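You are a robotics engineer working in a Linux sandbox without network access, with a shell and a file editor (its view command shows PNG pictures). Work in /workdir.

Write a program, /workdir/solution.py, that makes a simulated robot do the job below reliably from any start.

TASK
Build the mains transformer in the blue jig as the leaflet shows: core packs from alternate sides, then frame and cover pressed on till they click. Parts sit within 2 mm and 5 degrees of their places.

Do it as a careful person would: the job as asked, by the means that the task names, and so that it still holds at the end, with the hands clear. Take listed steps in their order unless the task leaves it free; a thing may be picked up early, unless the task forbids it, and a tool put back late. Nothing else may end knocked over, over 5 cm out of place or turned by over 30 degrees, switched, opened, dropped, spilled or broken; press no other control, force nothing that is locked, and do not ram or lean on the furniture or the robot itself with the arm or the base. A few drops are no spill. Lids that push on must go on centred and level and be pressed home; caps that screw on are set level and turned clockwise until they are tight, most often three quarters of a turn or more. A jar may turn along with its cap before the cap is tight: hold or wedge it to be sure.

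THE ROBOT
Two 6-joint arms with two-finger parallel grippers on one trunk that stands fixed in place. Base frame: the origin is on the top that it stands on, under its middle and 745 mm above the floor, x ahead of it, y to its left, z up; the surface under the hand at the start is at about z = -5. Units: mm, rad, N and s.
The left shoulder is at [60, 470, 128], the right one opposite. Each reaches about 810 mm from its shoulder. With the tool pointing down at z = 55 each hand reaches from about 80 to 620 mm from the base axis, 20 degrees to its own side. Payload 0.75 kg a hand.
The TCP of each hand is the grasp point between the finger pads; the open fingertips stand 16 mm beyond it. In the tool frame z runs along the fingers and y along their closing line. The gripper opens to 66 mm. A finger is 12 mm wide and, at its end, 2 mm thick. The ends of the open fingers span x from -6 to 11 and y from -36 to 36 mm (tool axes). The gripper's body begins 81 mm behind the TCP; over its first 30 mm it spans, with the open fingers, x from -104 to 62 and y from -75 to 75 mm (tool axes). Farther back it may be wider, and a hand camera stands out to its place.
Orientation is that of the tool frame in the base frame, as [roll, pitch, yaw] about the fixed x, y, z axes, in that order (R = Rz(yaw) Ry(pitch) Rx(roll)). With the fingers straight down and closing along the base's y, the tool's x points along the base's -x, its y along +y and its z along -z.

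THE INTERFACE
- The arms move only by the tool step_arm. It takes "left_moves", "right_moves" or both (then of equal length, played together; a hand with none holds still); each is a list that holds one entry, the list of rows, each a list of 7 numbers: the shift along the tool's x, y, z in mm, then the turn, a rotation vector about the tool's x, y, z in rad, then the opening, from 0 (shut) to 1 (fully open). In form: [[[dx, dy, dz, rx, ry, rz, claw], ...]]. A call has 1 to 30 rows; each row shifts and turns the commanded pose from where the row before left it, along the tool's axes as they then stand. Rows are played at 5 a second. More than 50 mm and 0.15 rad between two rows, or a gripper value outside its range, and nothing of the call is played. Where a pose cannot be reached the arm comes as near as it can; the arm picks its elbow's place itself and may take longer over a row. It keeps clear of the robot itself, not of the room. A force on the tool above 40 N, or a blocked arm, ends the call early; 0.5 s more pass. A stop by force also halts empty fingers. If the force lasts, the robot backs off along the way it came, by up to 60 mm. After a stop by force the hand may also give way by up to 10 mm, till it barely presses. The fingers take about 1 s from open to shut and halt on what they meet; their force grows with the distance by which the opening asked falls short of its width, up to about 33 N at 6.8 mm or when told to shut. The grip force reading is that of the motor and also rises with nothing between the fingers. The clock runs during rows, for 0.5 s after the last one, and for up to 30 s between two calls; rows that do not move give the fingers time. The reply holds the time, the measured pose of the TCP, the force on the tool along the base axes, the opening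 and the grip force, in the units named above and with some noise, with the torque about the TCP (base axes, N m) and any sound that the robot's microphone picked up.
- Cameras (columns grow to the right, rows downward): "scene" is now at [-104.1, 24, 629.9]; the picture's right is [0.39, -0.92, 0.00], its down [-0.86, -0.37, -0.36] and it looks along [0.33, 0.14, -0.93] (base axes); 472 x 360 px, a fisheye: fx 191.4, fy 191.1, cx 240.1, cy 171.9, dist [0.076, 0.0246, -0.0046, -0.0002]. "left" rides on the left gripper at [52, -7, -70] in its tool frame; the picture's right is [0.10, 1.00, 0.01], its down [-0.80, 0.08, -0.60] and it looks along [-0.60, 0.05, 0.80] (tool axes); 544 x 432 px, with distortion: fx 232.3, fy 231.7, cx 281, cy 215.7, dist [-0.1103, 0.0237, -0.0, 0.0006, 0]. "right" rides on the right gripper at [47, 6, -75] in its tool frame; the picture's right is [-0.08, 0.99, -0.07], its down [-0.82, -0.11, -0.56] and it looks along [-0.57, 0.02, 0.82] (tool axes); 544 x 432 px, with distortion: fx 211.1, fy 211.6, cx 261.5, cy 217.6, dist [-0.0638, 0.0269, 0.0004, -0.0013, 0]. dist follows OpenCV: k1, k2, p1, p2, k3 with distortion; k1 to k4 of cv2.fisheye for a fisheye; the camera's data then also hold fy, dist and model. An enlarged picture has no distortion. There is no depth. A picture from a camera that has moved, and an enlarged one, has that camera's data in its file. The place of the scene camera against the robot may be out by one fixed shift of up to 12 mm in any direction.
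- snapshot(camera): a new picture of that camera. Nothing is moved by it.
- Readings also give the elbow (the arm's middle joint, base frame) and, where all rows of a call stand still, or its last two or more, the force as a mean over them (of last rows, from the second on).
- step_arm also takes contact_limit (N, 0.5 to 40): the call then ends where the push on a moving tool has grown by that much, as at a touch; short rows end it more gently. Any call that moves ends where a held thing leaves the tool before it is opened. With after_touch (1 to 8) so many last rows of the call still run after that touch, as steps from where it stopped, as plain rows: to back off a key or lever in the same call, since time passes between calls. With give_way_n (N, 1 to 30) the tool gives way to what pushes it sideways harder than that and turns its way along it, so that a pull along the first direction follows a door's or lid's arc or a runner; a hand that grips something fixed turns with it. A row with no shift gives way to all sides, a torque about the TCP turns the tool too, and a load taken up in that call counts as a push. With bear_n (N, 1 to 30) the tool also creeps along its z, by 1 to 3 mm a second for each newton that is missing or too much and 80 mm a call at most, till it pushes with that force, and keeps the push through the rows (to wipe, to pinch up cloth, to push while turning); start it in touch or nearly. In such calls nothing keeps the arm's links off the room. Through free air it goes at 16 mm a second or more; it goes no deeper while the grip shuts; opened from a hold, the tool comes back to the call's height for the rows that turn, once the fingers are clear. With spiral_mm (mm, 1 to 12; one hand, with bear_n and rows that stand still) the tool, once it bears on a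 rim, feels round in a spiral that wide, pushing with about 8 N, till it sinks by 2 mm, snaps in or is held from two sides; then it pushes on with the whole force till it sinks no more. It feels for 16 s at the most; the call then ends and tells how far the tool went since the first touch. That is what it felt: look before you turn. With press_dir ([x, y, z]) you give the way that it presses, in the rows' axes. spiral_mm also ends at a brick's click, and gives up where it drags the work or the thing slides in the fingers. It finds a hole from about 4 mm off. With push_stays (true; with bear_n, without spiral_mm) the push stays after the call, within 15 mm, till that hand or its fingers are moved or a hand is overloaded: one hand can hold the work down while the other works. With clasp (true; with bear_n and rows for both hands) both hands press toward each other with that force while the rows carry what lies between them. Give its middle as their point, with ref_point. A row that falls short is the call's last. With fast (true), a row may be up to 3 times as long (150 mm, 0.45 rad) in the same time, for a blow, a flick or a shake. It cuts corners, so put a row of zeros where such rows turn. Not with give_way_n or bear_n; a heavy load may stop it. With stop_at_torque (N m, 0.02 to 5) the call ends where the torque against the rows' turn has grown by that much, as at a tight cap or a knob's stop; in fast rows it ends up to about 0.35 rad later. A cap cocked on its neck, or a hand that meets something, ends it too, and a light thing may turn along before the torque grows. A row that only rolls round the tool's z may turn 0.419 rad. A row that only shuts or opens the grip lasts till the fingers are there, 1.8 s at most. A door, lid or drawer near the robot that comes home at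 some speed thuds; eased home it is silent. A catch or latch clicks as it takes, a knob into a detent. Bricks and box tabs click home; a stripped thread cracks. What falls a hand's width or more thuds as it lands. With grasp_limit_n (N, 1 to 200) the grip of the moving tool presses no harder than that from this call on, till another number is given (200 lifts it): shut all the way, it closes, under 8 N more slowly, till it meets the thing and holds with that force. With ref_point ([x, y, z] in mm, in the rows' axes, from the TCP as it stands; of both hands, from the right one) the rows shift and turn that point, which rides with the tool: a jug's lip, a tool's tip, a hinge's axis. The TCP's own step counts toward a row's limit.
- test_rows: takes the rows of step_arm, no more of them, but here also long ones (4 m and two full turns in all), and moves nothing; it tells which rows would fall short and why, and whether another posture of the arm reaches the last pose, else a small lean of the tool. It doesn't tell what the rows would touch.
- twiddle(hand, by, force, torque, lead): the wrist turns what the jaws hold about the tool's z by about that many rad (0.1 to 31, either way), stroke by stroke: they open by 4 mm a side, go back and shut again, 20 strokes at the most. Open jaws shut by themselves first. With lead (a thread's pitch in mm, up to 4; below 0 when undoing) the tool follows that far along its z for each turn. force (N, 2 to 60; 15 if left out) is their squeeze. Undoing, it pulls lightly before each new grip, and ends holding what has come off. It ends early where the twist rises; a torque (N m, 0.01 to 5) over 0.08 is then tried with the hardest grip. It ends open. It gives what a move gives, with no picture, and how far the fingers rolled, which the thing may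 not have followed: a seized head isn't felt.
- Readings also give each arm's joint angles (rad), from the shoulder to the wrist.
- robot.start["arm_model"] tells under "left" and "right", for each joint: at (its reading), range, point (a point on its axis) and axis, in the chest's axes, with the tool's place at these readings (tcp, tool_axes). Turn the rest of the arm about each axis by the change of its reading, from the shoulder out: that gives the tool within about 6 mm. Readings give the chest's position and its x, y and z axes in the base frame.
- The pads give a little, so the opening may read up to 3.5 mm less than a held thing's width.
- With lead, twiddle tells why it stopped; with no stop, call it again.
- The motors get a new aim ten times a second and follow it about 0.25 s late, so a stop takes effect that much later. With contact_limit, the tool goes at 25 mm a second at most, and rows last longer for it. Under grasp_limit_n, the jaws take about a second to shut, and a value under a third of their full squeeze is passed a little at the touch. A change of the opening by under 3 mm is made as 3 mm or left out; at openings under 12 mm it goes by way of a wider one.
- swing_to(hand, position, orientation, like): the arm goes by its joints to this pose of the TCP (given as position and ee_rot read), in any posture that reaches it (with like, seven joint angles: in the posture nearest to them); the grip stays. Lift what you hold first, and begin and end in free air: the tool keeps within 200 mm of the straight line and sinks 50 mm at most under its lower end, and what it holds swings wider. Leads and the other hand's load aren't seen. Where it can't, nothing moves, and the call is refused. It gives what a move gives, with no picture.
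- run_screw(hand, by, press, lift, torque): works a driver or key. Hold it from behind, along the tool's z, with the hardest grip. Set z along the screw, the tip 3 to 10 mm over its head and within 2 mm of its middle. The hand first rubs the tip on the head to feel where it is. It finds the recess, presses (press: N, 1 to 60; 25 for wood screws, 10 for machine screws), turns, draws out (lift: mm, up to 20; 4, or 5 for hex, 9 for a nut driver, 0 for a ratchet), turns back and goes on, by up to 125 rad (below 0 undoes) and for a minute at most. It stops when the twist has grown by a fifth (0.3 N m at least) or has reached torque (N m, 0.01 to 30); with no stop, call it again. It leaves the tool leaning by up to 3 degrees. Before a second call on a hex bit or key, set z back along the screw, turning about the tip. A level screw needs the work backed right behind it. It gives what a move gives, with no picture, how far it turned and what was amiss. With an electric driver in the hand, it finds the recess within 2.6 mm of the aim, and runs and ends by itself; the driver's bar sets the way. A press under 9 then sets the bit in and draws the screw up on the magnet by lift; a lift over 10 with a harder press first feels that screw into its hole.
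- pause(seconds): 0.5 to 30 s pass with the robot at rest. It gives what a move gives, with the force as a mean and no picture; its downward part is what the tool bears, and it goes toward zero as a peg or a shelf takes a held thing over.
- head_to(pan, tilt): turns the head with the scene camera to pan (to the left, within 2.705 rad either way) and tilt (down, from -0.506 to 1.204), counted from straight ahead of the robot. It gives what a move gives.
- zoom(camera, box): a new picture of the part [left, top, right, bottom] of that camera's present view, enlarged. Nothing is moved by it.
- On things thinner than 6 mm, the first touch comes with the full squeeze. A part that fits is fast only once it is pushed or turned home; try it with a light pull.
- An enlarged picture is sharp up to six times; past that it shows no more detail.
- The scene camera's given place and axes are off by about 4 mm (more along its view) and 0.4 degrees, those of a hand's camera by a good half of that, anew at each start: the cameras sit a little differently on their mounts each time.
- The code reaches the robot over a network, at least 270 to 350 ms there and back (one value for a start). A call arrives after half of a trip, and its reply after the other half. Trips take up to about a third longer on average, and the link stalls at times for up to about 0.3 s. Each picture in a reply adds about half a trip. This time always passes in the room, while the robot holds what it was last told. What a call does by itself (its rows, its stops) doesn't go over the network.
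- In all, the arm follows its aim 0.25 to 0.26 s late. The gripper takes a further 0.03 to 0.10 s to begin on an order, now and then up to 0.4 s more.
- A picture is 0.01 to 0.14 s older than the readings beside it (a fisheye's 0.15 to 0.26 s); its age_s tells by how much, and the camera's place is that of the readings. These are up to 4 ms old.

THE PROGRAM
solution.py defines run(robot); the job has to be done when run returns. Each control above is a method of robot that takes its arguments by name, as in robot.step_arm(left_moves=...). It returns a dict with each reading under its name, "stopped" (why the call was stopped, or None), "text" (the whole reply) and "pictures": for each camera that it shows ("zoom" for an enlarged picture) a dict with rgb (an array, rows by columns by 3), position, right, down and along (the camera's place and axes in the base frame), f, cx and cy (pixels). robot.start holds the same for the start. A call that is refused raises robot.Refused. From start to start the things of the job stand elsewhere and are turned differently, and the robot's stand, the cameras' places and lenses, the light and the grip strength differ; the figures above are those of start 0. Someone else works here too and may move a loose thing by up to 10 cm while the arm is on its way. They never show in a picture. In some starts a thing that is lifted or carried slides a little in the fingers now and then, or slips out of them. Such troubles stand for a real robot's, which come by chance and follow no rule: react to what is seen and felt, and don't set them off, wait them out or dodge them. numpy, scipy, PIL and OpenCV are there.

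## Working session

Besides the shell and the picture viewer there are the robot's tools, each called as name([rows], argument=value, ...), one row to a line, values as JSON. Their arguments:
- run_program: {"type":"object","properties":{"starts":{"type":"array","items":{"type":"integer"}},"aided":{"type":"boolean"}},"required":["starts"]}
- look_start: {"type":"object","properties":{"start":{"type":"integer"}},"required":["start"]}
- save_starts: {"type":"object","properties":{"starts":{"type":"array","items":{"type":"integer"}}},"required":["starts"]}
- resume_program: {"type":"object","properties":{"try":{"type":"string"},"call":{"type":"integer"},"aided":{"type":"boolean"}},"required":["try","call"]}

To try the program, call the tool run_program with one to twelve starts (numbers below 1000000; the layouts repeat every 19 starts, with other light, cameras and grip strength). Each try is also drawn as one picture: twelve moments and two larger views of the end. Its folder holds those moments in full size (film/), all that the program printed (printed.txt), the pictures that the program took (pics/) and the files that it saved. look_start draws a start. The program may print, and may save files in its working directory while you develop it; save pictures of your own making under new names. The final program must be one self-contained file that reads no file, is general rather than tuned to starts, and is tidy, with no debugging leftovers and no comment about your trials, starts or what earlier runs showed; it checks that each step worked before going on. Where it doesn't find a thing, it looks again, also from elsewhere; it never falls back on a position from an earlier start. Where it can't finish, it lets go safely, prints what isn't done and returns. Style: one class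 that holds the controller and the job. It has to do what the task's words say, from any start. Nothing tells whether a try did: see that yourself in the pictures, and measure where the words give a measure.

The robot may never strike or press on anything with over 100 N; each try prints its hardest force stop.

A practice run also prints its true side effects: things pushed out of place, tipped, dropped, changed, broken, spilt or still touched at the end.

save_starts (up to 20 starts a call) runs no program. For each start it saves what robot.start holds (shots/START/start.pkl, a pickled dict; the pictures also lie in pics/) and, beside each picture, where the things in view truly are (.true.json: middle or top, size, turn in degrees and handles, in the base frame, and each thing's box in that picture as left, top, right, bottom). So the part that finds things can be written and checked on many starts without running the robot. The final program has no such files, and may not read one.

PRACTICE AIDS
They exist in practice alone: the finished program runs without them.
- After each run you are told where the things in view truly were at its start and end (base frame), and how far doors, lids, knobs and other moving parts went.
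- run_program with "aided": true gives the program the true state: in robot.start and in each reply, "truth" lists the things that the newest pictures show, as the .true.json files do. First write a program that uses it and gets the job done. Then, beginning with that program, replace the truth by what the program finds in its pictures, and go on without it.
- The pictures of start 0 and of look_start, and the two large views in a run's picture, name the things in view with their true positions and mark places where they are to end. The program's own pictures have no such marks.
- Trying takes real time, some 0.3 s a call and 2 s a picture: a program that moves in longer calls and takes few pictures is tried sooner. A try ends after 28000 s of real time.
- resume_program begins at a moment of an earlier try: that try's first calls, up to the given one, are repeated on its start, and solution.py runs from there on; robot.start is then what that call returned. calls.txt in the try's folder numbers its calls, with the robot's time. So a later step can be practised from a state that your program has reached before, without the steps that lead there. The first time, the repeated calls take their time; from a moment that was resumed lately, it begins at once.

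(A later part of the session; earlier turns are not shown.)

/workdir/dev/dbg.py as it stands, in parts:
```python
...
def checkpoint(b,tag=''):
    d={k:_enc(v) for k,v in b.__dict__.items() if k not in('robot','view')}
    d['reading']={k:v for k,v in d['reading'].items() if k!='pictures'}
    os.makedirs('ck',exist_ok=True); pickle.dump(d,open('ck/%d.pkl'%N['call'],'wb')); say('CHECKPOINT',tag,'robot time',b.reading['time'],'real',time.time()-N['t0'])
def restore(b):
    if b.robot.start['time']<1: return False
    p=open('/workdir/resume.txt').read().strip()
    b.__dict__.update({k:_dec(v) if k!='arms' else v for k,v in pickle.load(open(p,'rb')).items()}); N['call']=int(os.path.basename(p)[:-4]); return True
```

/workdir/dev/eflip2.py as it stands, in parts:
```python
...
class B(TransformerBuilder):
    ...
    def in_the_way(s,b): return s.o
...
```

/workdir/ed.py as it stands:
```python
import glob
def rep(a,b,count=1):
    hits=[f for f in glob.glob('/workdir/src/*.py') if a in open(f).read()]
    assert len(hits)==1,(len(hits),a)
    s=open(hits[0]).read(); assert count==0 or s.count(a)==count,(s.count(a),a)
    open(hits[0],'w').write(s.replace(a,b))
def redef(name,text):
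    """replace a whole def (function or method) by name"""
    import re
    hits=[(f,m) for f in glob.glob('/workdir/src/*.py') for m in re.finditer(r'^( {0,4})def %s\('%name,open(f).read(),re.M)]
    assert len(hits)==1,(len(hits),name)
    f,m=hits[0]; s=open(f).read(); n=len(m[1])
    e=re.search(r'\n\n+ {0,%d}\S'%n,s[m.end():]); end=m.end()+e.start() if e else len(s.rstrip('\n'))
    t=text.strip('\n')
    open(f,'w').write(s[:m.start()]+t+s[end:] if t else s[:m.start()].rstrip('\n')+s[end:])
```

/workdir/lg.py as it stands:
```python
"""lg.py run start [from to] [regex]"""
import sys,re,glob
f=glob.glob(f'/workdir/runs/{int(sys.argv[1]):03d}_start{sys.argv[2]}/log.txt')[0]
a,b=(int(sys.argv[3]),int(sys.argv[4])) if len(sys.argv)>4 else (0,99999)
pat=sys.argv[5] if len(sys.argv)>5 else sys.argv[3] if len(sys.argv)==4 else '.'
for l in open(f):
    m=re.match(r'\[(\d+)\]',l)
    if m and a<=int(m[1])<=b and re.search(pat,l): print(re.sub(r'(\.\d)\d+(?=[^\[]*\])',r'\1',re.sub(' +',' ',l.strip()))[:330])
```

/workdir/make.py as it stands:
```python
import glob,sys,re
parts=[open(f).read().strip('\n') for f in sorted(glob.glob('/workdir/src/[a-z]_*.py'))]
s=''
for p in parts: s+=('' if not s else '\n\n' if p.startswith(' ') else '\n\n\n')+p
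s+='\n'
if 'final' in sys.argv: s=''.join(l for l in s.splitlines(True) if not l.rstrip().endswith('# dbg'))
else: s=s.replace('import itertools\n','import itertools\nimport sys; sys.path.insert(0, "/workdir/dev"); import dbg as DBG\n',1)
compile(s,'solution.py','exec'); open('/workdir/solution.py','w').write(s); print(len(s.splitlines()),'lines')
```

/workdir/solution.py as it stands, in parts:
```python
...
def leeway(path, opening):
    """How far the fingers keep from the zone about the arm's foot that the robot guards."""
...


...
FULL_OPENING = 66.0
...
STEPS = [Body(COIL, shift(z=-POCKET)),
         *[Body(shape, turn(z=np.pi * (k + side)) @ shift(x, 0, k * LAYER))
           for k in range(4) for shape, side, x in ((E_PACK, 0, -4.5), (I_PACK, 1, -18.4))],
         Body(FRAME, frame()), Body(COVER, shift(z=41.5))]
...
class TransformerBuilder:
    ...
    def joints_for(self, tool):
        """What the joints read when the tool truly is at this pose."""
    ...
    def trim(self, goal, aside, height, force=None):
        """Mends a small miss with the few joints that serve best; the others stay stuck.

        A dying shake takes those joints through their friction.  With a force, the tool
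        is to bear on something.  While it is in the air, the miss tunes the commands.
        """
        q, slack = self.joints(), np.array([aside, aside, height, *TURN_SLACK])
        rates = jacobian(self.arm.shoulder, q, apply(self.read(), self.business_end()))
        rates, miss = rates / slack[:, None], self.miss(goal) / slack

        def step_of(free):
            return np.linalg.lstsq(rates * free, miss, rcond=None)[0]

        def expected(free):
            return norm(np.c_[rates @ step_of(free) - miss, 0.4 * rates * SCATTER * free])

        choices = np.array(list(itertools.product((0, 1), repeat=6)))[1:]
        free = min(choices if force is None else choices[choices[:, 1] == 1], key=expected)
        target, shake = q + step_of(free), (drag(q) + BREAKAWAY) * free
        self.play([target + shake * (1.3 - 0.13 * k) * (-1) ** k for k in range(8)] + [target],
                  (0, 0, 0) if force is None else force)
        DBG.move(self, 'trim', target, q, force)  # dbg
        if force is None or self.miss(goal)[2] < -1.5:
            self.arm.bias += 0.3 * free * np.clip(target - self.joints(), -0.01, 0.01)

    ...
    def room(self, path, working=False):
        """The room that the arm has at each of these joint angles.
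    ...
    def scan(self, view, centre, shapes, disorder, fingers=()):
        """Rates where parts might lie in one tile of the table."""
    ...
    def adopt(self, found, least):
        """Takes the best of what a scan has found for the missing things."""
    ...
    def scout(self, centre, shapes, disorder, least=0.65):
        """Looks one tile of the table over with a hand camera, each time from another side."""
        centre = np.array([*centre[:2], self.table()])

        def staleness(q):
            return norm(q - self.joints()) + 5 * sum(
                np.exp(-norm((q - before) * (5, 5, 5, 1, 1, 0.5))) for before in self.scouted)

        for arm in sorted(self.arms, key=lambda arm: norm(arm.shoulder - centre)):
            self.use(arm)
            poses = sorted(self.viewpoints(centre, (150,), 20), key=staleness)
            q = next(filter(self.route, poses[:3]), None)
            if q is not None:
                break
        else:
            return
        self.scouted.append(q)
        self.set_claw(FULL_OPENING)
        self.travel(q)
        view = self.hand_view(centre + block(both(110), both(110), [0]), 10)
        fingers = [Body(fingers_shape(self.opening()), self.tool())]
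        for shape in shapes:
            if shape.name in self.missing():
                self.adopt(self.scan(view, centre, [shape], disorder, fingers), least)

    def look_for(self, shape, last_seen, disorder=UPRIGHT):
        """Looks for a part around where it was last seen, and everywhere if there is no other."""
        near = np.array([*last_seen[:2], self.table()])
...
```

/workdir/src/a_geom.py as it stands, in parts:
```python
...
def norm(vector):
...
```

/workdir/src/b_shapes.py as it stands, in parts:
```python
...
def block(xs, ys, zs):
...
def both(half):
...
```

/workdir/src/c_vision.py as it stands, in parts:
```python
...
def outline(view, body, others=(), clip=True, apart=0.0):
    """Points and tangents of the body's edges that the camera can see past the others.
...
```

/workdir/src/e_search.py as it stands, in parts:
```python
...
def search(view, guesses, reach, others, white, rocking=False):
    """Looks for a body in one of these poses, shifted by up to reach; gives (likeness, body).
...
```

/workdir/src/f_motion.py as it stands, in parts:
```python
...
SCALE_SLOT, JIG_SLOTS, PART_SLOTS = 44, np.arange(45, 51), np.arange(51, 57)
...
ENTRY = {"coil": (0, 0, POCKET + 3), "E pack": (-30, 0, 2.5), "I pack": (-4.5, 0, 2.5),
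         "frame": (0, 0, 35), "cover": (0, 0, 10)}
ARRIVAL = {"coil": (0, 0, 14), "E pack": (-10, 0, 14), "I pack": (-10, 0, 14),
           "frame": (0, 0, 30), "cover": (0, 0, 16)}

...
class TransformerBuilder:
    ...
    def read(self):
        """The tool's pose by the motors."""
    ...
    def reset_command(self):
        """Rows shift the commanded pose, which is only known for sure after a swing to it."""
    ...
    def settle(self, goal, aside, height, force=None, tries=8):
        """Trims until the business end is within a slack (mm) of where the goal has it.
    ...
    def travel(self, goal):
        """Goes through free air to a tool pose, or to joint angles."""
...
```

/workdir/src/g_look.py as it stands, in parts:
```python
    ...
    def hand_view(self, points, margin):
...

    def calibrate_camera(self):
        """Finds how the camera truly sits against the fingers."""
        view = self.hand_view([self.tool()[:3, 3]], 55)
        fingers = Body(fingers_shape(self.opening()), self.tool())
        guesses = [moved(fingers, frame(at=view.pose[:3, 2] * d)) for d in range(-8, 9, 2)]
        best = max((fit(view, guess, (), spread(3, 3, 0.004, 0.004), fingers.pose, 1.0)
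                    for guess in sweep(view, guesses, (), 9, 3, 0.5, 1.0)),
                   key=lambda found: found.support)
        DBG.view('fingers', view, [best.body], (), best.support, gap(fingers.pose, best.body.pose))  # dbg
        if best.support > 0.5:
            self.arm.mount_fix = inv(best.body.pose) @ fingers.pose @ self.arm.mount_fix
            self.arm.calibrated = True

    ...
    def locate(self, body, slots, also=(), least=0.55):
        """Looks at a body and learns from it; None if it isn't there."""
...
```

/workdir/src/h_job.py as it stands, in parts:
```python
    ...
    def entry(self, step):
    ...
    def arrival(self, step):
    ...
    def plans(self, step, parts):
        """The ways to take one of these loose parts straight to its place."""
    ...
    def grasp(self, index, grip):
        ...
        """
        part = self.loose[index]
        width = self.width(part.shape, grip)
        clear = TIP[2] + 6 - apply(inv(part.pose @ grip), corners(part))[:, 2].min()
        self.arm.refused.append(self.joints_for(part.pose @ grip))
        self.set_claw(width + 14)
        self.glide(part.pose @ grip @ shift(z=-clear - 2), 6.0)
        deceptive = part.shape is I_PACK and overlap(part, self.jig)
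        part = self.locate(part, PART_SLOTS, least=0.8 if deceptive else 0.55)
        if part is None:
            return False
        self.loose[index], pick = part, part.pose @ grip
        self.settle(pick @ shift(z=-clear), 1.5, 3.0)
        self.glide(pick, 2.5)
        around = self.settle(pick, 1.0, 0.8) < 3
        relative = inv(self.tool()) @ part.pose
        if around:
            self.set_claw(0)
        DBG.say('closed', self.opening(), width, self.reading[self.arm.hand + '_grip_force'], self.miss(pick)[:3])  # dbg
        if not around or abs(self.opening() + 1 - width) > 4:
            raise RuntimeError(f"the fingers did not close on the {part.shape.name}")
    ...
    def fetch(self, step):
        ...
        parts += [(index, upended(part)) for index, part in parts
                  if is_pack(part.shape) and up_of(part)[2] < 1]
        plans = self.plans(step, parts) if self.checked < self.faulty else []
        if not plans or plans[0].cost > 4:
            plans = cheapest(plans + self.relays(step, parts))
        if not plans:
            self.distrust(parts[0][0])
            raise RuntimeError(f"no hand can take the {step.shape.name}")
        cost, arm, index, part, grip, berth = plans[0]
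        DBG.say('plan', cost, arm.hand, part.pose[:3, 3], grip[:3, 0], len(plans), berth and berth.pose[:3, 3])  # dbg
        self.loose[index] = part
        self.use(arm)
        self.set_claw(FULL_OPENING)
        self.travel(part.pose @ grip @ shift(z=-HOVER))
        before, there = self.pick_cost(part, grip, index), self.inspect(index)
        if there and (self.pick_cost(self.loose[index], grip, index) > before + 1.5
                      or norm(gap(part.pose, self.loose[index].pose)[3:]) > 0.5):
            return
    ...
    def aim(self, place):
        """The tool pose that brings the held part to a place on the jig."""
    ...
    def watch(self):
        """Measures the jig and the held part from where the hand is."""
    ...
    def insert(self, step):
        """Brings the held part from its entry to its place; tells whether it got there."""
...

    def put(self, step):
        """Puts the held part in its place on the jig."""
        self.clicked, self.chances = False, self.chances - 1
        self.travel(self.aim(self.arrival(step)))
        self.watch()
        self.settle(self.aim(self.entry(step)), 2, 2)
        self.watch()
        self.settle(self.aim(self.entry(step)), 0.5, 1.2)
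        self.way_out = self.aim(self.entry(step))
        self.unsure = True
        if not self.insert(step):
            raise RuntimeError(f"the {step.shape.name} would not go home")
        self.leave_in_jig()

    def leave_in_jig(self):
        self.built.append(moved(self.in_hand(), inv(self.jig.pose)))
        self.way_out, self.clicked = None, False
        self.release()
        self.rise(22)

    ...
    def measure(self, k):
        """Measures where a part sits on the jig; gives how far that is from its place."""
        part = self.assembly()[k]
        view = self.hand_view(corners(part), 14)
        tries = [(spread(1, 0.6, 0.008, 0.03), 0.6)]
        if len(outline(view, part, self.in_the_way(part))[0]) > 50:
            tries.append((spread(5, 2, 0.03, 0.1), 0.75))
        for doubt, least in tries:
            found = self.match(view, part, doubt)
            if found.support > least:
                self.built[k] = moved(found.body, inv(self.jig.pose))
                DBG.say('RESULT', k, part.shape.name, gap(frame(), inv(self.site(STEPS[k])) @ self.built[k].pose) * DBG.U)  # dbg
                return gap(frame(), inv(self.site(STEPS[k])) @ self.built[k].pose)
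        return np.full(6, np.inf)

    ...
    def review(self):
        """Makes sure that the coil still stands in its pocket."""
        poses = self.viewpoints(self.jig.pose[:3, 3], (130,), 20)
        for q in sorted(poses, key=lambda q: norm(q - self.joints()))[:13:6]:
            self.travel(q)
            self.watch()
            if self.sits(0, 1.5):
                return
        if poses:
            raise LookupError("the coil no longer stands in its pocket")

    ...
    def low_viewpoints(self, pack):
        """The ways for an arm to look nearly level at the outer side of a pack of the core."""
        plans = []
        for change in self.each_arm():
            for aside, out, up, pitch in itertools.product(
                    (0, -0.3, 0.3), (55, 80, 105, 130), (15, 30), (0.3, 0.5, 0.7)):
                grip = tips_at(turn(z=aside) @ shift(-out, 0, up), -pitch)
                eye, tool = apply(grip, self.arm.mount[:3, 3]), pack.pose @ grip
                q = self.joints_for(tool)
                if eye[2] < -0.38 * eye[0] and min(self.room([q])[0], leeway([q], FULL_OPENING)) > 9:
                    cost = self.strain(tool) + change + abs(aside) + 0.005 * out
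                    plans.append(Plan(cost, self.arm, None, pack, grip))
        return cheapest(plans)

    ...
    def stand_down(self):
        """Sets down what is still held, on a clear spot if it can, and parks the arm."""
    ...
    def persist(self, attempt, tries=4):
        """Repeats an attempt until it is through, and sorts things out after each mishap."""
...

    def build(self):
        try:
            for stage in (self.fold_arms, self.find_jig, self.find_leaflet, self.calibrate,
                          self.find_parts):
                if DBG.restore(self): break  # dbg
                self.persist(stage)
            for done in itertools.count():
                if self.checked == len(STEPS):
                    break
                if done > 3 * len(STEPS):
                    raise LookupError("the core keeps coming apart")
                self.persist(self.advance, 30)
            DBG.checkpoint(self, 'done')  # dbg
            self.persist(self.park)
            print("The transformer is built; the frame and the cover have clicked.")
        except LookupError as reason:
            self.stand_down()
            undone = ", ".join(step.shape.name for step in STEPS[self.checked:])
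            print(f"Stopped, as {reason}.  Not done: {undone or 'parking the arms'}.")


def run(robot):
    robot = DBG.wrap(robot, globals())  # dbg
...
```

```bash
cd /workdir && cp -r src old/src11 && cat > /tmp/e1.py <<'EOF'
import sys; sys.path.insert(0,'/workdir')
from ed import *
rep('"frame": (0, 0, 35), "cover": (0, 0, 10)}','"frame": (0, 0, 37.5), "cover": (0, 0, 10)}')
rep('"frame": (0, 0, 30), "cover": (0, 0, 16)}','"frame": (0, 0, 28), "cover": (0, 0, 16)}')
redef('put','''
    def put(self, step):
        """Puts the held part in its place on the jig."""
        self.clicked, self.chances = False, self.chances - 1
        self.travel(self.aim(self.arrival(step)))
        self.watch()
        self.settle(self.aim(self.entry(step)), 2, 2)
        for _ in range(4):
            self.watch()
            if self.settle(self.aim(self.entry(step)), 0.5, 1.2) < 1.5:
                break
        else:
            raise RuntimeError(f"the {step.shape.name} could not be lined up with its place")
        self.way_out = self.aim(self.entry(step))
        self.unsure = True
        if not self.insert(step):
            raise RuntimeError(f"the {step.shape.name} would not go home")
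        self.leave_in_jig()
''')
rep('''        part = self.locate(part, PART_SLOTS, least=0.8 if deceptive else 0.55)
        if part is None:
            return False
        self.loose[index], pick = part, part.pose @ grip
''','''        seen = self.locate(part, PART_SLOTS, least=0.8 if deceptive else 0.55)
        if seen is None and self.shows(self.view, part):
            return False
        self.loose[index] = part = seen or part
        pick = part.pose @ grip
''')
rep('''        if len(outline(view, part, self.in_the_way(part))[0]) > 50:
''','''        if self.shows(view, part):
''')
rep('''    def calibrate_camera(self):''','''    def shows(self, view, body):
        """Whether a view has enough of a body's edges in sight to judge by."""
        return len(outline(view, body, self.in_the_way(body))[0]) > 50

    def calibrate_camera(self):''')
rep('''        self.travel(q)
        view = self.hand_view(centre + block(both(110), both(110), [0]), 10)
''','''        self.travel(q)
        if len(self.scouted) % 6 == 0:
            self.reset_command()
        view = self.hand_view(centre + block(both(110), both(110), [0]), 10)
''')
EOF
python /tmp/e1.py; cat src/c_vision.py | sed -n 1,110p; grep -h "settle" runs/04[1456]_start*/log.txt | wc -l
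```

```text
# ------------------------------------------------------------------ vision

BINS = 12


def project(picture, points):
    """Pixels of points given in the camera's own frame, with its distortion."""
    x, y, z = np.moveaxis(np.asarray(points, float), -1, 0)
    k = picture.get("dist")
    if picture.get("model") == "fisheye":
        radius = np.hypot(x, y) + 1e-9
        angle = np.arctan2(radius, z)
        gain = angle * np.polyval([*k[::-1], 1], angle ** 2) / radius
    else:
        gain = 1 / np.maximum(z, 1.0)
        if k is not None:
            square = np.minimum((x * x + y * y) * gain ** 2, 4)
            gain = gain * (1 + k[0] * square + k[1] * square ** 2)
    return np.stack([picture["f"] * gain * x + picture["cx"],
                     picture.get("fy", picture["f"]) * gain * y + picture["cy"]], -1)


def camera_pose(picture):
    u, _, v = np.linalg.svd(np.array([picture[k] for k in ("right", "down", "along")]).T)
    return frame(u @ v, picture["position"])


def make_view(picture, pose):
    """A picture without distortion, and the pose of its camera."""
    tone = np.log(picture["rgb"].astype(np.float32) + 25)
    grey = tone.mean(2, keepdims=True)
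    return View(picture, pose, picture["f"], np.array(tone.shape[1::-1]),
                cv2.GaussianBlur(grey + 1.6 * (tone - grey), (0, 0), 0.8), {})


def pixels(view, points):
    return project(view.picture, apply(inv(view.pose), points))


def depth(view, points):
    return (points - view.pose[:3, 3]) @ view.pose[:3, 2]


def density(view, body):
    """Pixels to a mm at the body."""
    return view.f / max(depth(view, middle(body)), 40)


def inside(view, uv, border=3):
    return ((uv > border) & (uv < view.size - 1 - border)).all(-1)


def colours(view, points):
    uv = pixels(view, points)
    uv = np.round(uv[inside(view, uv, 0)]).astype(int)
    return view.picture["rgb"][uv[:, 1], uv[:, 0]].astype(float)


def across(view, points, tangents):
    """Pixels, unit normals in the picture, and pixels to a mm along each edge."""
    uv = pixels(view, points)
    along = pixels(view, points + 0.1 * tangents) - uv
    length = norms(along) + 1e-9
    return uv, along[:, ::-1] * [-1, 1] / length[:, None], 10 * length


def outline(view, body, others=(), clip=True, apart=0.0):
    """Points and tangents of the body's edges that the camera can see past the others.

    Creases that run within apart (pixels) of a contour are left out.
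    """
    eye = view.pose[:3, 3]
    points, tangents, keep = edges(body, eye)
    sight = (points - eye) / norms(points - eye)[:, None]
    keep &= (depth(view, points) > 15) & (inside(view, pixels(view, points)) | (not clip))
    keep &= np.abs((sight * tangents).sum(1)) < 0.97
    for other, grow in [(body, -0.05)] + [(b, b.shape.halo) for b in others]:
        keep[keep] = ~hides(other, eye, points[keep], grow)
    points, tangents, sight = points[keep], tangents[keep], sight[keep]
    if not (apart and len(points)):
        return points, tangents
    crease = hides(body, eye, points + 0.8 * sight, -0.02)
    uv, normals, stretch = across(view, points, tangents)
    to = uv[~crease] - uv[crease][:, None]
    normal = normals[crease][:, None]
    beside = ((np.abs((normals[~crease] * normal).sum(2)) > 0.95)
              & (np.abs((to * normal).sum(2)) < apart)
              & (np.abs((to[..., ::-1] * normal) @ [1, -1]) < 1.5 * stretch[crease, None] + 1))
    crease[crease] = beside.any(1)
    return points[~crease], tangents[~crease]


def crossings(view, uv, normals, stretch, reach):
    """Offsets (pixels) and strengths (0 to 1) of the picture's edges along each normal."""
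    steps = np.arange(-reach - 2, reach + 3, dtype=np.float32)
    along = normals[:, ::-1] * [1, -1] * np.clip(0.45 * stretch, 0.8, 3.5)[:, None]
    profile = 0
    for tap in range(-2, 3):
        grid = (uv + tap * along)[:, None] + steps[:, None] * normals[:, None]
        profile = profile + cv2.remap(view.tone, grid.astype(np.float32), None,
                                      cv2.INTER_LINEAR, borderMode=cv2.BORDER_REPLICATE)
    slope = norms(profile[:, 2:] - profile[:, :-2]) / 10
    base = cv2.morphologyEx(slope, cv2.MORPH_OPEN, np.ones((1, 9), np.uint8))[:, 1:-1]
    before, here, after = slope[:, :-2], slope[:, 1:-1], slope[:, 2:]
    peak = (here > before) & (here >= after)
    rise = (here - 0.7 * base) ** 2
    offsets = peak * 0.5 * (after - before) / (np.abs(2 * here - before - after) + 1e-9)
    return steps[2:-2] + offsets, peak * rise / (rise + 0.012 ** 2)


3605
```

```bash
cd /workdir && cat dev/dbg.py; python lg.py 046 137 1389 1460 'settle|lower|plan|MISHAP|press' | cut -c1-160 | head -40
```

```text
"""debug hooks; lines that use them end with '# dbg' and are stripped from the final program"""
import numpy as np, cv2, pickle, os, time
np.set_printoptions(precision=2,suppress=True,linewidth=200)
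U=np.array([1,1,1,57.3,57.3,57.3]); G={}; N=dict(call=0,view=0,t0=time.time()); TRUTH=[]
def fmt(a):
    if isinstance(a,(float,np.floating)): return f'{a:.3f}'
    return str(a)
def say(*a):
    with open('log.txt','a') as f: f.write(f'[{N["call"]}] '+' '.join(fmt(x) for x in a)+'\n')
class Wrap:
    def __init__(s,r):
        s._r=r; s.start=r.start; s.Refused=r.Refused
        if r.start.get('time',9)>1: s.start=dict(pickle.load(open('/workdir/shots/0/start.pkl','rb')),time=9)
    def __getattr__(s,k):
        f=getattr(s._r,k)
        def g(**kw):
            N['call']+=1; r=f(**kw)
            ex=[l for l in r['text'].split('\n') if not l.startswith(('time','left_','right_','chest','head','left joints','right joints','stops so far'))]
            if ex and k not in('zoom','snapshot'): say('TXT',k,ex)
            if r.get('truth'): TRUTH[:]=r['truth'] if not isinstance(r['truth'],dict) else r['truth']['things']
            return r
        return g
def wrap(robot,g): G.update(g); return Wrap(robot)
def pack(b): return (b.shape.name if b.shape.name!='fingers' else ('fingers',2*(b.shape.high[1]-1.4-.405*70)),b.pose,b.scale)
def view(tag,v,bodies,others,score,off=None,prior=None,doubt=None,white=None):
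    N['view']+=1; os.makedirs('v',exist_ok=True)
    say('V%d'%N['view'],tag,score,'' if off is None else off*[1,1,1,57.3,57.3,57.3])
    pic=dict(v.picture); pic['rgb']=cv2.imencode('.jpg',pic['rgb'],[cv2.IMWRITE_JPEG_QUALITY,96,cv2.IMWRITE_JPEG_SAMPLING_FACTOR,cv2.IMWRITE_JPEG_SAMPLING_FACTOR_444])[1]
    pickle.dump(dict(tag=tag,pic=pic,pose=v.pose,bodies=[pack(b) for b in bodies],others=[pack(b) for b in others],score=score,prior=prior and pack(prior),doubt=doubt,white=white,truth=list(TRUTH),call=N['call']),open('v/%d.pkl'%N['view'],'wb'))
def move(b,tag,q,q0,force=None):
    tag+="F" if force is not None and np.any(force) else ""
    e=G['gap'](b.true_links(q)[6],b.tool())
    with open('moves.txt','a') as f: f.write(f'{N["call"]} {tag} {b.arm.hand} {b.held.shape.name[:3].strip().replace(" ","") if b.held else "-"} '+' '.join(f'{x:.4f}' for x in np.r_[q,q0,b.joints(),b.arm.bias,e,b.reading[b.arm.hand+'_force']])+'\n')
def truth(name,near):
    T=[t for t in TRUTH if name in t['name'] and np.linalg.norm(np.array(t['centre'][:2])-near[:2])<60]
    say('TRUE',' | '.join(f"{t['name'][:2]} {t['centre'][0]:.0f},{t['centre'][1]:.0f},{t['centre'][2]:.0f} y{t['yaw']:.0f} t{t['tilt']}" for t in T))
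def _enc(x):
    if isinstance(x,G['Body']): return ('BODY',)+pack(x)
    if isinstance(x,list): return [_enc(y) for y in x]
    return x
def _dec(x):
    if isinstance(x,tuple) and len(x)==4 and isinstance(x[0],str) and x[0]=='BODY':
        S={s.name:s for s in [G[k] for k in 'JIG COIL E_PACK I_PACK FRAME COVER LEAFLET STAND'.split()]+[G['POLE'].shape]+G['RESTS']}
        return G['Body'](S[x[1]],x[2],x[3])
    if isinstance(x,list): return [_dec(y) for y in x]
    return x
def checkpoint(b,tag=''):
    d={k:_enc(v) for k,v in b.__dict__.items() if k not in('robot','view')}
    d['reading']={k:v for k,v in d['reading'].items() if k!='pictures'}
    os.makedirs('ck',exist_ok=True); pickle.dump(d,open('ck/%d.pkl'%N['call'],'wb')); say('CHECKPOINT',tag,'robot time',b.reading['time'],'real',time.time()-N['t0'])
def restore(b):
    if b.robot.start['time']<1: return False
    p=open('/workdir/resume.txt').read().strip()
    b.__dict__.update({k:_dec(v) if k!='arms' else v for k,v in pickle.load(open(p,'rb')).items()}); N['call']=int(os.path.basename(p)[:-4]); return True
[1389] plan 0.419 left [275.7 237.0 -2.1] [-0. -1. -0.] 10 None
[1403] settle 5 [-0.0 0.4 -0.4 -0.1 -0.3 0.2] None
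[1404] settle 0 [-0.7 -0.3 -0.1 -0.1 0.0 0.2] None
[1417] settle 2 [ 1.5 -0.9 0.5 0.2 0.1 -0.1 ] None
[1429] settle 7 [-0.6 -2.5 1.1 -0.3 0.5 -0.1] None
[1429] lower 0.000 [ 2.6 -0.2 31.2 -0.5 -0.4 0.1] [-0.3, 6.1, -2.7]
[1430] lower 0.000 [-0.5 0.3 27.1 -0.0 0.3 0.1] [-0.1, -5.3, 6.9]
[1431] lower 0.250 [-0.8 0.4 26.7 -0.0 0.5 0.1] [0.3, -6.6, 11.5]
[1432] lower 0.575 [-0.5 0.8 27.4 -0.0 0.4 -0. ] [-0.4, -8.5, 2.2]
[1433] lower 0.997 [-1.1 1.1 26.9 -0.3 0.4 -0.1] [0.7, -10.2, 7.0]
[1434] lower 1.547 [-1.0 1.2 26.9 -0.5 0.3 0.1] [0.5, -2.9, 2.1]
[1435] lower 2.261 [ 0.3 1.2 28.5 -0.3 0.1 0.1] [-0.4, 0.7, 1.5]
[1436] lower 0.000 [ 2.2 0.8 17.6 -0.3 -0.8 -0.0] [0.3, -9.7, 1.2]
[1437] lower 0.000 [ 0.8 0.6 11.5 0.1 -0.2 -0.2] [-0.4, -13.3, 0.8]
[1438] lower 0.000 [ 0.5 -0.7 5.7 -0.2 -0.0 0.0] [0.5, -1.6, 2.1]
[1439] lower 0.000 [ 0.7 -0.7 0.3 -0.1 -0.2 0.0] [0.5, -3.6, 7.0]
[1440] press 4.000 [0.5, -1.0, 8.5] [ 0. -0.1 -0.1 0. 0. 0. ]
[1441] press 6.000 [-1.2, 6.5, 7.1] [ 0. 0. -0.1 -0.0 0.0 -0. ]
[1442] press 8.000 [-0.6, 7.2, 10.8] [-0.1 0.3 -0.2 0. 0. 0. ]
[1443] press 10.000 [0.2, -1.7, 16.7] [ 0. 0.3 -0.3 -0.0 0.0 -0. ]
[1444] press 12.000 [-0.4, 5.9, 17.5] [ 0. 0.2 -0.4 -0.1 -0.0 -0. ]
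[1445] press 14.000 [-0.2, 3.6, 20.4] [-0.3 0.4 -1.5 0.2 0.0 0. ]
[1453] plan 0.247 right [189.6 -90.2 -2.4] [-0. -1. -0.] 33 None
```

```bash
cd /workdir && cat > dev/ent.py <<'EOF'
import glob,re,sys,numpy as np
out=[]
for d in sorted(sum([glob.glob(f'/workdir/runs/{r}_start*') for r in sys.argv[1:]],[])):
    try: L=open(d+'/log.txt').read().split('\n')
    except: continue
    part=None
    for i,l in enumerate(L):
        m=re.search(r'CHECKPOINT (coil|E pack|I pack|frame|cover)',l)
        if m: part=m[1]
        if 'CHECKPOINT held' in l:
            S=[]
            for l2 in L[i+1:]:
                if 'CHECKPOINT' in l2: break
                if '] settle' in l2: S.append(l2)
            if len(S)>1:
                v=np.array(re.search(r'settle \d+ \[(.*?)\]',S[1])[1].split(),float)
                out.append((np.linalg.norm(v[:3]),d.split('/')[-1],part,S[1][:90]))
out.sort(reverse=True); print(len(out),np.percentile([o[0] for o in out],[50,90,99]))
for o in out[:14]: print(o)
EOF
python dev/ent.py 040 041 042 044 045 046
```

```text
663 [0.5654202  1.12552182 3.70174242]
(np.float64(5.885329217639401), '045_start135', 'I pack', '[854] settle 7 [ 0.31  1.99 -5.53  0.73  0.3   0.09] None')
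(np.float64(5.632557145737627), '046_start140', 'I pack', '[2041] settle 7 [-3.19 -4.14 -2.1  -0.57  0.21  0.25] None')
(np.float64(4.940789410610414), '046_start136', 'I pack', '[806] settle 7 [-0.23 -2.64 -4.17 -0.43  0.38  0.05] None')
(np.float64(4.8378610976339536), '046_start136', 'I pack', '[773] settle 7 [-0.52 -2.73 -3.96 -0.22  0.16  0.05] None')
(np.float64(4.750210521650593), '045_start135', 'E pack', '[821] settle 7 [-0.05  1.46 -4.52  0.08  0.13 -0.04] None')
(np.float64(4.503987122539318), '046_start136', 'I pack', '[865] settle 7 [-0.35 -2.47 -3.75 -0.37  0.12 -0.08] None')
(np.float64(4.399681806676478), '046_start140', 'I pack', '[2008] settle 7 [-1.24 -2.36 -3.5   0.19 -0.23  0.08] None')
(np.float64(3.273973121453504), '042_start78', 'I pack', '[364] settle 7 [ 0.41 -1.68  2.78 -0.07  0.36 -0.1 ] None')
(np.float64(3.138056723515367), '042_start68', 'I pack', '[649] settle 7 [-0.17  0.52  3.09  0.29  0.12  0.01] None')
(np.float64(2.858338678323477), '046_start137', 'frame', '[1429] settle 7 [-0.62 -2.56  1.11 -0.39  0.57 -0.11] None')
(np.float64(2.846945731832625), '045_start132', 'I pack', '[457] settle 7 [-0.55 -1.51  2.35 -0.34  0.27 -0.05] None')
(np.float64(2.727727992304218), '045_start135', 'I pack', '[1169] settle 7 [1.12 1.06 2.25 0.1  0.42 0.29] None')
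(np.float64(2.589382165691268), '041_start56', 'frame', '[649] settle 7 [ 0.4  -2.43  0.8   0.32 -0.47 -0.02] None')
(np.float64(2.519404691588868), '045_start131', 'I pack', '[1694] settle 7 [-1.28 -1.97 -0.91 -0.01 -0.07  0.16] None')
```

```bash
cd /workdir && sh(){ awk -v a=$2 -v b=$3 '$1>=a && $1<=b {printf "%s %s %s q=",$1,$2,$3; for(i=5;i<=10;i++) printf "%.2f ",$i; printf "| want "; for(i=5;i<=10;i++) printf "%5.1f ",1000*($i-$(i+6)); printf "| got "; for(i=17;i<=22;i++) printf "%5.1f ",1000*($i-$(i-6)); printf "| bias "; for(i=23;i<=28;i++) printf "%5.1f ",1000*$i; printf "\n"}' runs/$1/moves.txt; }; sh 042_start78 345 368; echo; sh 041_start56 630 652; echo; sh 042_start68 635 652
```

```text
350 glide left q=-1.45 0.63 1.22 -0.02 1.26 0.57 | want  -9.9  58.5 -40.4  -0.3 -10.0  -8.1 | got -14.5  50.9 -31.1   0.2 -19.9  -7.3 | bias  -3.7  -3.7   2.8   0.1   0.5   0.8 
351 trim left q=-1.45 0.63 1.23 -0.01 1.26 0.57 | want   4.4   7.3  -9.0   0.0   9.8  -1.3 | got  -0.1   7.4  -8.1  -1.3   9.9   0.3 | bias  -3.7  -3.7   2.8   0.1   0.5   0.8 
352 trim left q=-1.45 0.63 1.23 -0.02 1.26 0.57 | want   5.0   0.0   0.0   0.0  -1.3   0.0 | got   1.8   0.4   1.0   0.5  -4.2   1.7 | bias  -2.4  -3.7   2.5   0.1   0.5   0.4 
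357 trim left q=-1.45 0.63 1.23 -0.01 1.26 0.57 | want   0.0  -1.1   0.0   6.8   0.0  -7.2 | got  -0.1  -2.9   3.7   6.5   1.2  -6.2 | bias  -1.4  -3.7   2.5   0.1   1.4   0.4 
358 trim left q=-1.45 0.63 1.23 -0.01 1.25 0.57 | want   0.0   0.0   0.0   0.7  -4.7  -1.2 | got   0.2   0.2   0.4   1.6  -7.6   0.8 | bias  -1.4  -3.2   2.5   0.2   1.4   0.1 
359 trim left q=-1.45 0.63 1.23 -0.01 1.25 0.57 | want   0.0   0.0   0.0  -1.6   2.1  -1.6 | got  -0.1   0.5  -0.2   0.4   4.3   1.7 | bias  -1.4  -3.2   2.5  -0.1   2.2  -0.5 
360 trim left q=-1.45 0.63 1.23 -0.01 1.25 0.57 | want   0.0  -1.4   0.0  -1.6  -1.3  -3.5 | got  -0.4  -0.7   3.1   0.8  -5.2  -5.6 | bias  -1.4  -3.2   2.5  -0.7   1.6  -1.5 
361 trim left q=-1.45 0.63 1.23 -0.02 1.25 0.58 | want   4.8  -2.2   0.0 -13.1   0.0   9.6 | got   1.5  -2.5   5.4 -13.7  -0.6   6.8 | bias  -1.4  -3.4   2.5  -1.4   2.7  -0.9 
362 trim left q=-1.45 0.62 1.24 -0.01 1.24 0.57 | want   0.0  -3.0   0.0   8.9  -5.2  -3.0 | got   0.3  -0.7   0.9   8.0  -1.5  -2.2 | bias  -0.4  -3.3   2.5  -1.2   2.7  -0.1 
363 trim left q=-1.45 0.62 1.24 -0.01 1.24 0.57 | want   0.0  -2.7   0.0   0.0  -4.7   0.0 | got   0.2  -0.4   0.8  -0.8  -3.4   0.4 | bias  -0.4  -4.0   2.5  -1.0   1.6  -0.3 
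364 trim left q=-1.45 0.62 1.24 -0.01 1.24 0.57 | want   0.0  -2.7   0.0   0.0  -2.1   0.0 | got  -0.3  -0.3   5.0   0.3  -2.6  -2.3 | bias  -0.4  -4.7   2.5  -1.0   1.3  -0.3 
365 glide left q=-1.45 0.64 1.21 -0.02 1.26 0.57 | want  -2.1  18.2 -35.2  -6.6  16.6   1.7 | got  -2.8  12.6 -35.6  -7.5  22.9   3.2 | bias  -0.4  -5.4   2.5  -1.0   1.4  -0.3 
366 trimF left q=-1.45 0.65 1.21 -0.02 1.26 0.57 | want   0.0   6.8   0.0   2.5  -6.4  -2.6 | got  -0.4   4.0   0.9   1.8  -5.9  -0.8 | bias  -0.4  -5.4   2.5  -1.0   1.4  -0.3 
367 trimF left q=-1.45 0.64 1.21 -0.02 1.26 0.57 | want   0.0   2.2   0.0   1.7  -1.5  -2.6 | got   0.1  -0.5   5.0   1.2  -0.6  -2.3 | bias  -0.4  -5.4   2.5  -1.0   1.4  -0.3 
368 trimF left q=-1.45 0.64 1.22 -0.02 1.25 0.57 | want   0.0   0.1   0.0   0.0  -6.4   0.0 | got  -0.1   0.3  -0.6   0.0   0.3   0.0 | bias  -0.4  -5.4   2.5  -1.0   1.4  -0.3 

637 glide left q=-1.42 0.75 0.84 -0.07 1.60 2.32 | want   2.2   3.5 122.9   1.8 -124.1   6.0 | got   5.2   0.4 123.9   1.5 -120.3  10.7 | bias   0.1  -5.2   2.9   0.6   1.6  -0.4 
642 trim left q=-1.42 0.75 0.84 -0.08 1.60 2.32 | want   0.0   2.4   0.0  -6.7  -4.4   0.0 | got  -0.2   0.6   0.7  -8.4  -2.9   0.5 | bias   0.1  -5.2   2.9   0.6   1.6  -0.4 
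643 trim left q=-1.42 0.75 0.84 -0.08 1.60 2.32 | want   0.0   1.2   0.0   2.3  -2.5  -1.7 | got  -0.3  -0.8   5.0   4.0  -1.5  -2.8 | bias   0.1  -4.7   2.9   1.2   1.1  -0.4 
644 trim left q=-1.42 0.75 0.84 -0.08 1.60 2.32 | want   0.0   0.0   0.0  -1.1  -5.4   0.0 | got  -0.7  -1.6   0.9   2.9  -3.5  -0.6 | bias   0.1  -4.1   2.9   0.7   0.8  -0.0 
645 trim left q=-1.42 0.74 0.85 -0.08 1.60 2.32 | want   0.0   0.0   0.0  -2.3  -2.4   0.0 | got   0.9   1.5   1.4  -1.3  -4.2   1.1 | bias   0.1  -4.1   2.9  -0.6   0.2  -0.0 
646 trim left q=-1.42 0.74 0.85 -0.08 1.59 2.32 | want   0.0  -1.5   0.0  -3.0   0.0   0.0 | got   0.0   0.4  -0.1  -2.1  -1.2  -0.1 | bias   0.1  -4.1   2.9  -0.9   0.8  -0.0 
647 trim left q=-1.42 0.74 0.85 -0.08 1.59 2.32 | want   0.0  -2.1   0.0  -0.7   1.7   0.0 | got  -0.2  -3.0   8.0  -2.2  -5.9  -1.9 | bias   0.1  -4.7   2.9  -1.1   0.8  -0.0 
648 trim left q=-1.42 0.74 0.85 -0.08 1.59 2.32 | want   0.0  -3.4   0.0   1.9   0.0   1.6 | got   0.0  -1.1   1.1  -1.2   1.7   4.0 | bias   0.1  -4.4   2.9  -0.7   3.0  -0.0 
649 trim left q=-1.42 0.74 0.86 -0.08 1.59 2.32 | want   0.0  -3.2   0.0   2.8  -2.2  -2.0 | got   0.2  -6.7   9.2   1.9  -0.4  -1.6 | bias   0.1  -5.1   2.9   0.2   3.0  -0.7 
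650 glide left q=-1.42 0.76 0.84 -0.07 1.59 2.32 | want  -3.6  20.3 -20.5   8.8   5.0  -3.5 | got  -4.3  19.9 -26.4   8.6  15.7  -4.5 | bias   0.1  -4.0   2.9   0.5   2.5  -0.9 
651 glide left q=-1.42 0.76 0.85 -0.07 1.58 2.32 | want   0.7   1.0  14.8   0.2 -20.3   1.0 | got  -0.4  -1.2  22.4   0.0 -24.2  -0.9 | bias   0.1  -4.0   2.9   0.5   2.5  -0.9 
652 glide left q=-1.42 0.76 0.87 -0.07 1.57 2.32 | want   1.1   3.9   9.7   0.2 -14.9   1.8 | got   1.2   3.1  10.9  -1.4 -12.4   2.3 | bias   0.1  -4.0   2.9   0.5   2.5  -0.9 

637 glide left q=-1.39 0.74 0.99 0.01 1.45 0.25 | want   1.9  66.1 -57.1  -6.4  -6.3  -8.3 | got   1.6  63.4 -57.0  -7.5  -9.5  -9.7 | bias   0.8  -0.8   0.0   1.5   1.2  -0.2 
642 trim left q=-1.39 0.74 0.99 0.01 1.45 0.25 | want   0.0   2.5   0.0   1.4   2.6   1.7 | got  -0.1   1.6  -0.6   3.1  -0.8  -0.5 | bias   0.8  -0.8   0.0   1.5   1.2  -0.2 
643 trim left q=-1.39 0.74 0.99 0.01 1.45 0.25 | want   0.0   0.0   0.0  -1.5   4.4   2.1 | got   0.2  -1.1   2.6   1.2   6.4   2.1 | bias   0.8  -0.5   0.0   0.9   2.3   0.4 
644 trim left q=-1.39 0.74 1.00 0.01 1.45 0.25 | want   0.0   0.0   0.0  -3.2  -4.7   0.0 | got   0.1   1.4   3.0  -2.8  -6.8  -0.7 | bias   0.8  -0.5   0.0   0.1   1.7   0.4 
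645 trim left q=-1.39 0.73 1.00 0.01 1.45 0.25 | want   0.0  -2.3   0.0  -0.6  -1.3   0.0 | got  -0.7  -1.4   3.1  -1.3   1.8   0.5 | bias   0.8  -0.5   0.0   0.0   2.3   0.4 
646 trim left q=-1.39 0.73 1.00 0.01 1.44 0.25 | want   0.0  -2.6   0.0   2.3  -6.1   0.0 | got   0.0  -0.5   0.9   0.6  -2.6  -1.0 | bias   0.8  -0.8   0.0   0.2   1.4   0.4 
647 trim left q=-1.39 0.73 1.00 0.01 1.44 0.25 | want   0.0  -2.6   0.0   1.6  -4.4   0.0 | got   0.2   1.3   0.6   4.6  -4.1  -0.5 | bias   0.8  -1.4   0.0   0.7   0.3   0.4 
648 trim left q=-1.39 0.73 1.00 0.01 1.44 0.25 | want   0.0  -4.5   0.0  -3.4   0.0   1.4 | got   0.4   0.1   2.3  -2.5   3.4   1.8 | bias   0.8  -2.6   0.0  -0.2   0.2   0.4 
649 trim left q=-1.39 0.73 1.01 0.01 1.44 0.25 | want   0.0  -5.7   0.0  -2.0  -6.6   0.0 | got  -0.1  -0.5   1.3  -1.1 -12.9  -0.1 | bias   0.8  -4.0   0.0  -0.5   0.2   0.3 
650 glide left q=-1.40 0.76 0.97 0.01 1.46 0.25 | want  -1.9  20.4 -41.5  -1.4  26.4  -1.6 | got  -0.4  11.3 -36.3  -2.0  25.5   0.2 | bias   0.8  -5.5   0.0  -0.7   2.1   0.3 
651 trimF left q=-1.39 0.75 0.97 0.01 1.45 0.25 | want   0.0   7.2   0.0  -3.1  -4.4   0.0 | got   0.4   0.7  -6.5  -3.7   0.5  -1.2 | bias   0.8  -5.5   0.0  -0.7   2.1   0.3 
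652 trimF left q=-1.39 0.76 0.97 0.01 1.46 0.25 | want   0.0  10.1   0.0   0.0   1.4   1.8 | got  -0.3   2.5   4.0   1.7  -4.8   3.5 | bias   0.8  -3.6   0.0  -0.5   0.6   0.3 
```

```bash
cd /workdir && cat > dev/creep.py <<'EOF'
import glob,numpy as np
P=[[] for _ in range(6)]; F=[[] for _ in range(6)]
for f in glob.glob('/workdir/runs/04[0-6]_start*/moves.txt'):
    prev=None
    for l in open(f):
        w=l.split(); 
        if w[1]!='trim': prev=None; continue
        v=np.array(w[4:],float); q,q0,q1,b=v[:6],v[6:12],v[12:18],v[18:24]
        free=np.abs(q-q0)>1e-6; err=(q1-q)*1e3
        if prev is not None:
            for j in range(6):
                if not prev[0][j]: (F if free[j] else P)[j].append((prev[1][j],err[j]))
        prev=free,err
for j in range(6):
    for nm,X in (('stuck',P),('free',F)):
        a=np.array(X[j]); a=a[np.abs(a).max(1)<12]
        big=np.abs(a[:,0])>2
        print(j,nm,len(a),'mean %.2f sd %.2f'%(a[:,0].mean(),a[:,0].std()),'slope %.2f'%np.polyfit(*a.T,1)[0],'big',big.sum(),'next signed mean %.2f'%(a[big,1]*np.sign(a[big,0])).mean(),'of %.2f'%np.abs(a[big,0]).mean())
EOF
python dev/creep.py
```

```text
0 stuck 2308 mean -0.01 sd 0.55 slope -0.25 big 9 next signed mean 0.42 of 2.37
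0 free 98 mean -0.37 sd 1.51 slope 1.04 big 20 next signed mean 2.50 of 2.74
1 stuck 643 mean 0.05 sd 0.79 slope -0.34 big 11 next signed mean -0.40 of 2.48
1 free 182 mean -0.21 sd 1.55 slope 1.02 big 22 next signed mean 4.32 of 3.38
2 stuck 2344 mean 0.01 sd 1.95 slope 0.06 big 419 next signed mean 0.42 of 3.79
2 free 147 mean -0.52 sd 4.39 slope 0.77 big 104 next signed mean 4.42 of 4.66
3 stuck 202 mean -0.07 sd 1.16 slope 0.03 big 23 next signed mean 0.56 of 2.51
3 free 432 mean 0.03 sd 2.37 slope 0.29 big 178 next signed mean 1.08 of 3.19
4 stuck 150 mean 0.13 sd 2.02 slope 0.32 big 43 next signed mean 1.45 of 3.22
4 free 481 mean 0.66 sd 3.89 slope 0.28 big 316 next signed mean 1.22 of 4.41
5 stuck 585 mean 0.03 sd 1.07 slope -0.16 big 47 next signed mean -0.30 of 2.47
5 free 429 mean -0.17 sd 2.21 slope 0.21 big 127 next signed mean 0.73 of 3.46
```

```bash
cd /workdir && cat > /tmp/e2.py <<'EOF'
import sys; sys.path.insert(0,'/workdir')
from ed import *
rep('''        self.travel(q)
        if len(self.scouted) % 6 == 0:
            self.reset_command()
''','''        self.travel(q)
''')
rep('''                self.adopt(self.scan(view, centre, [shape], disorder, fingers), least)
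''','''                self.adopt(self.scan(view, centre, [shape], disorder, fingers), least)
        with contextlib.suppress(self.robot.Refused):
            self.reset_command()
''')
rep("self.arm.bias += 0.3 * free * np.clip(","self.arm.bias += 0.3 * np.clip(")
rep('''                q = self.joints_for(tool)
                if eye[2] < -0.38 * eye[0] and min(self.room([q])[0], leeway([q], FULL_OPENING)) > 9:
''','''                q = [self.joints_for(tool)]
                if eye[2] < -0.38 * eye[0] and min(*self.room(q), leeway(q, FULL_OPENING)) > 9:
''')
redef('build','''
    def build(self):
        """Does the whole job, or stands down and tells what is left of it."""
        try:
            for stage in (self.fold_arms, self.find_jig, self.find_leaflet, self.calibrate,
                          self.find_parts):
                if DBG.restore(self): break  # dbg
                self.persist(stage)
            for _ in range(3 * len(STEPS)):
                self.persist(self.advance, 30)
                if self.checked == len(STEPS):
                    break
            else:
                raise LookupError("the core keeps coming apart")
            DBG.checkpoint(self, 'done')  # dbg
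            self.persist(self.park)
            print("The transformer is built; the frame and the cover have clicked.")
        except LookupError as reason:
            self.stand_down()
            undone = ", ".join(step.shape.name for step in STEPS[self.checked:])
            print(f"Stopped, as {reason}.  Not done: {undone or 'parking the arms'}.")
''')
EOF
python /tmp/e2.py; python make.py final && awk 'length>100{print FILENAME": "FNR}' solution.py; cat > dev/unused.py <<'EOF'
import ast,re
s=open('/workdir/solution.py').read(); t=ast.parse(s)
names=set()
for n in ast.walk(t):
    if isinstance(n,ast.FunctionDef): names.add(n.name)
for n in t.body:
    if isinstance(n,ast.Assign):
        for x in ast.walk(n.targets[0]):
            if isinstance(x,ast.Name): names.add(x.id)
for n in sorted(names):
    if len(re.findall(r'\b%s\b'%n,s))<2: print('unused',n)
for f in ast.walk(t):
    if isinstance(f,ast.FunctionDef):
        st={x.id for x in ast.walk(f) if isinstance(x,ast.Name) and isinstance(x.ctx,ast.Store)}|{a.arg for a in f.args.args}
        ld={x.id for x in ast.walk(f) if isinstance(x,ast.Name) and isinstance(x.ctx,ast.Load)}
        if st-ld-{'_'}: print(f.name,st-ld-{'_'})
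at={x.attr for x in ast.walk(t) if isinstance(x,ast.Attribute) and isinstance(x.ctx,ast.Store)}-{x.attr for x in ast.walk(t) if isinstance(x,ast.Attribute) and isinstance(x.ctx,ast.Load)}
print(at)
EOF
python dev/unused.py; sed -n 258,300p src/h_job.py
```

```text
2323 lines
unused __init__
fetch {'cost'}
set()
        self.set_claw(FULL_OPENING)
        self.travel(part.pose @ grip @ shift(z=-HOVER))
        before, there = self.pick_cost(part, grip, index), self.inspect(index)
        if there and (self.pick_cost(self.loose[index], grip, index) > before + 1.5
                      or norm(gap(part.pose, self.loose[index].pose)[3:]) > 0.5):
            return
        if there and self.grasp(index, grip):
            self.chances = 0 if berth else 2
            self.check_held(0.8)
        else:
            self.rise(50)
            self.distrust(index)

    def distrust(self, index):
        """Looks anew for a part that doesn't seem to be where it was seen."""
        self.phantoms.append(self.loose.pop(index))
        self.look_for(self.phantoms[-1].shape, middle(self.phantoms[-1]))

    def release(self):
        """Opens the fingers where the hand stands, without strain in the arm."""
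        self.held = None
        self.play([self.joints()])
        self.set_claw(self.opening() + 14)

    def set_down(self, berth):
        """Lowers the held part onto the table."""
        self.lower(inv(self.jig.pose) @ shift(z=-10) @ berth.pose, 0.6)
        part = levelled(self.in_hand())
        self.loose.append(set_on(part, (*middle(part)[:2], self.table())))
        self.release()
        self.rise(40)

    def lay_aside(self, step):
        """Sets the held part down where it can be taken afresh."""
        hold = Plan(0, self.arm, None, self.in_hand(), inv(self.held.pose))
        plans = self.with_berths(step, [hold])
        if not plans:
            raise LookupError(f"there is no place to set the {step.shape.name} down")
        DBG.say('berth', plans[0].cost, middle(plans[0].berth), up_of(plans[0].berth))  # dbg
        self.travel(shift(z=20) @ plans[0].berth.pose @ inv(self.held.pose))
        self.set_down(plans[0].berth)

    # ---- putting a part in its place
```

```bash
cd /workdir && cat > /tmp/e3.py <<'EOF'
import sys; sys.path.insert(0,'/workdir')
from ed import *
rep('''        self.clicked, self.chances = False, self.chances - 1
        self.travel(self.aim(self.arrival(step)))
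        self.watch()
''','''        self.clicked, self.chances = False, self.chances - 1
        self.travel(self.aim(self.arrival(step)))
        self.watch()
        self.unsure = True
''')
rep('''        self.way_out = self.aim(self.entry(step))
        self.unsure = True
''','''        self.way_out = self.aim(self.entry(step))
''')
rep("cost, arm, index, part, grip, berth = plans[0]","_, arm, index, part, grip, berth = plans[0]")
rep("DBG.say('plan', cost,","DBG.say('plan', plans[0].cost,")
EOF
python /tmp/e3.py; grep -n "unsure" src/*.py; python make.py
```

```text
src/f_motion.py:68:        self.clicked = self.unsure = self.troubled = False
src/h_job.py:416:        self.unsure = True
src/h_job.py:640:        if self.unsure and self.built:
src/h_job.py:648:        self.unsure = False
src/h_job.py:672:        self.checked, self.unsure = self.checked + 1, False
2353 lines
```

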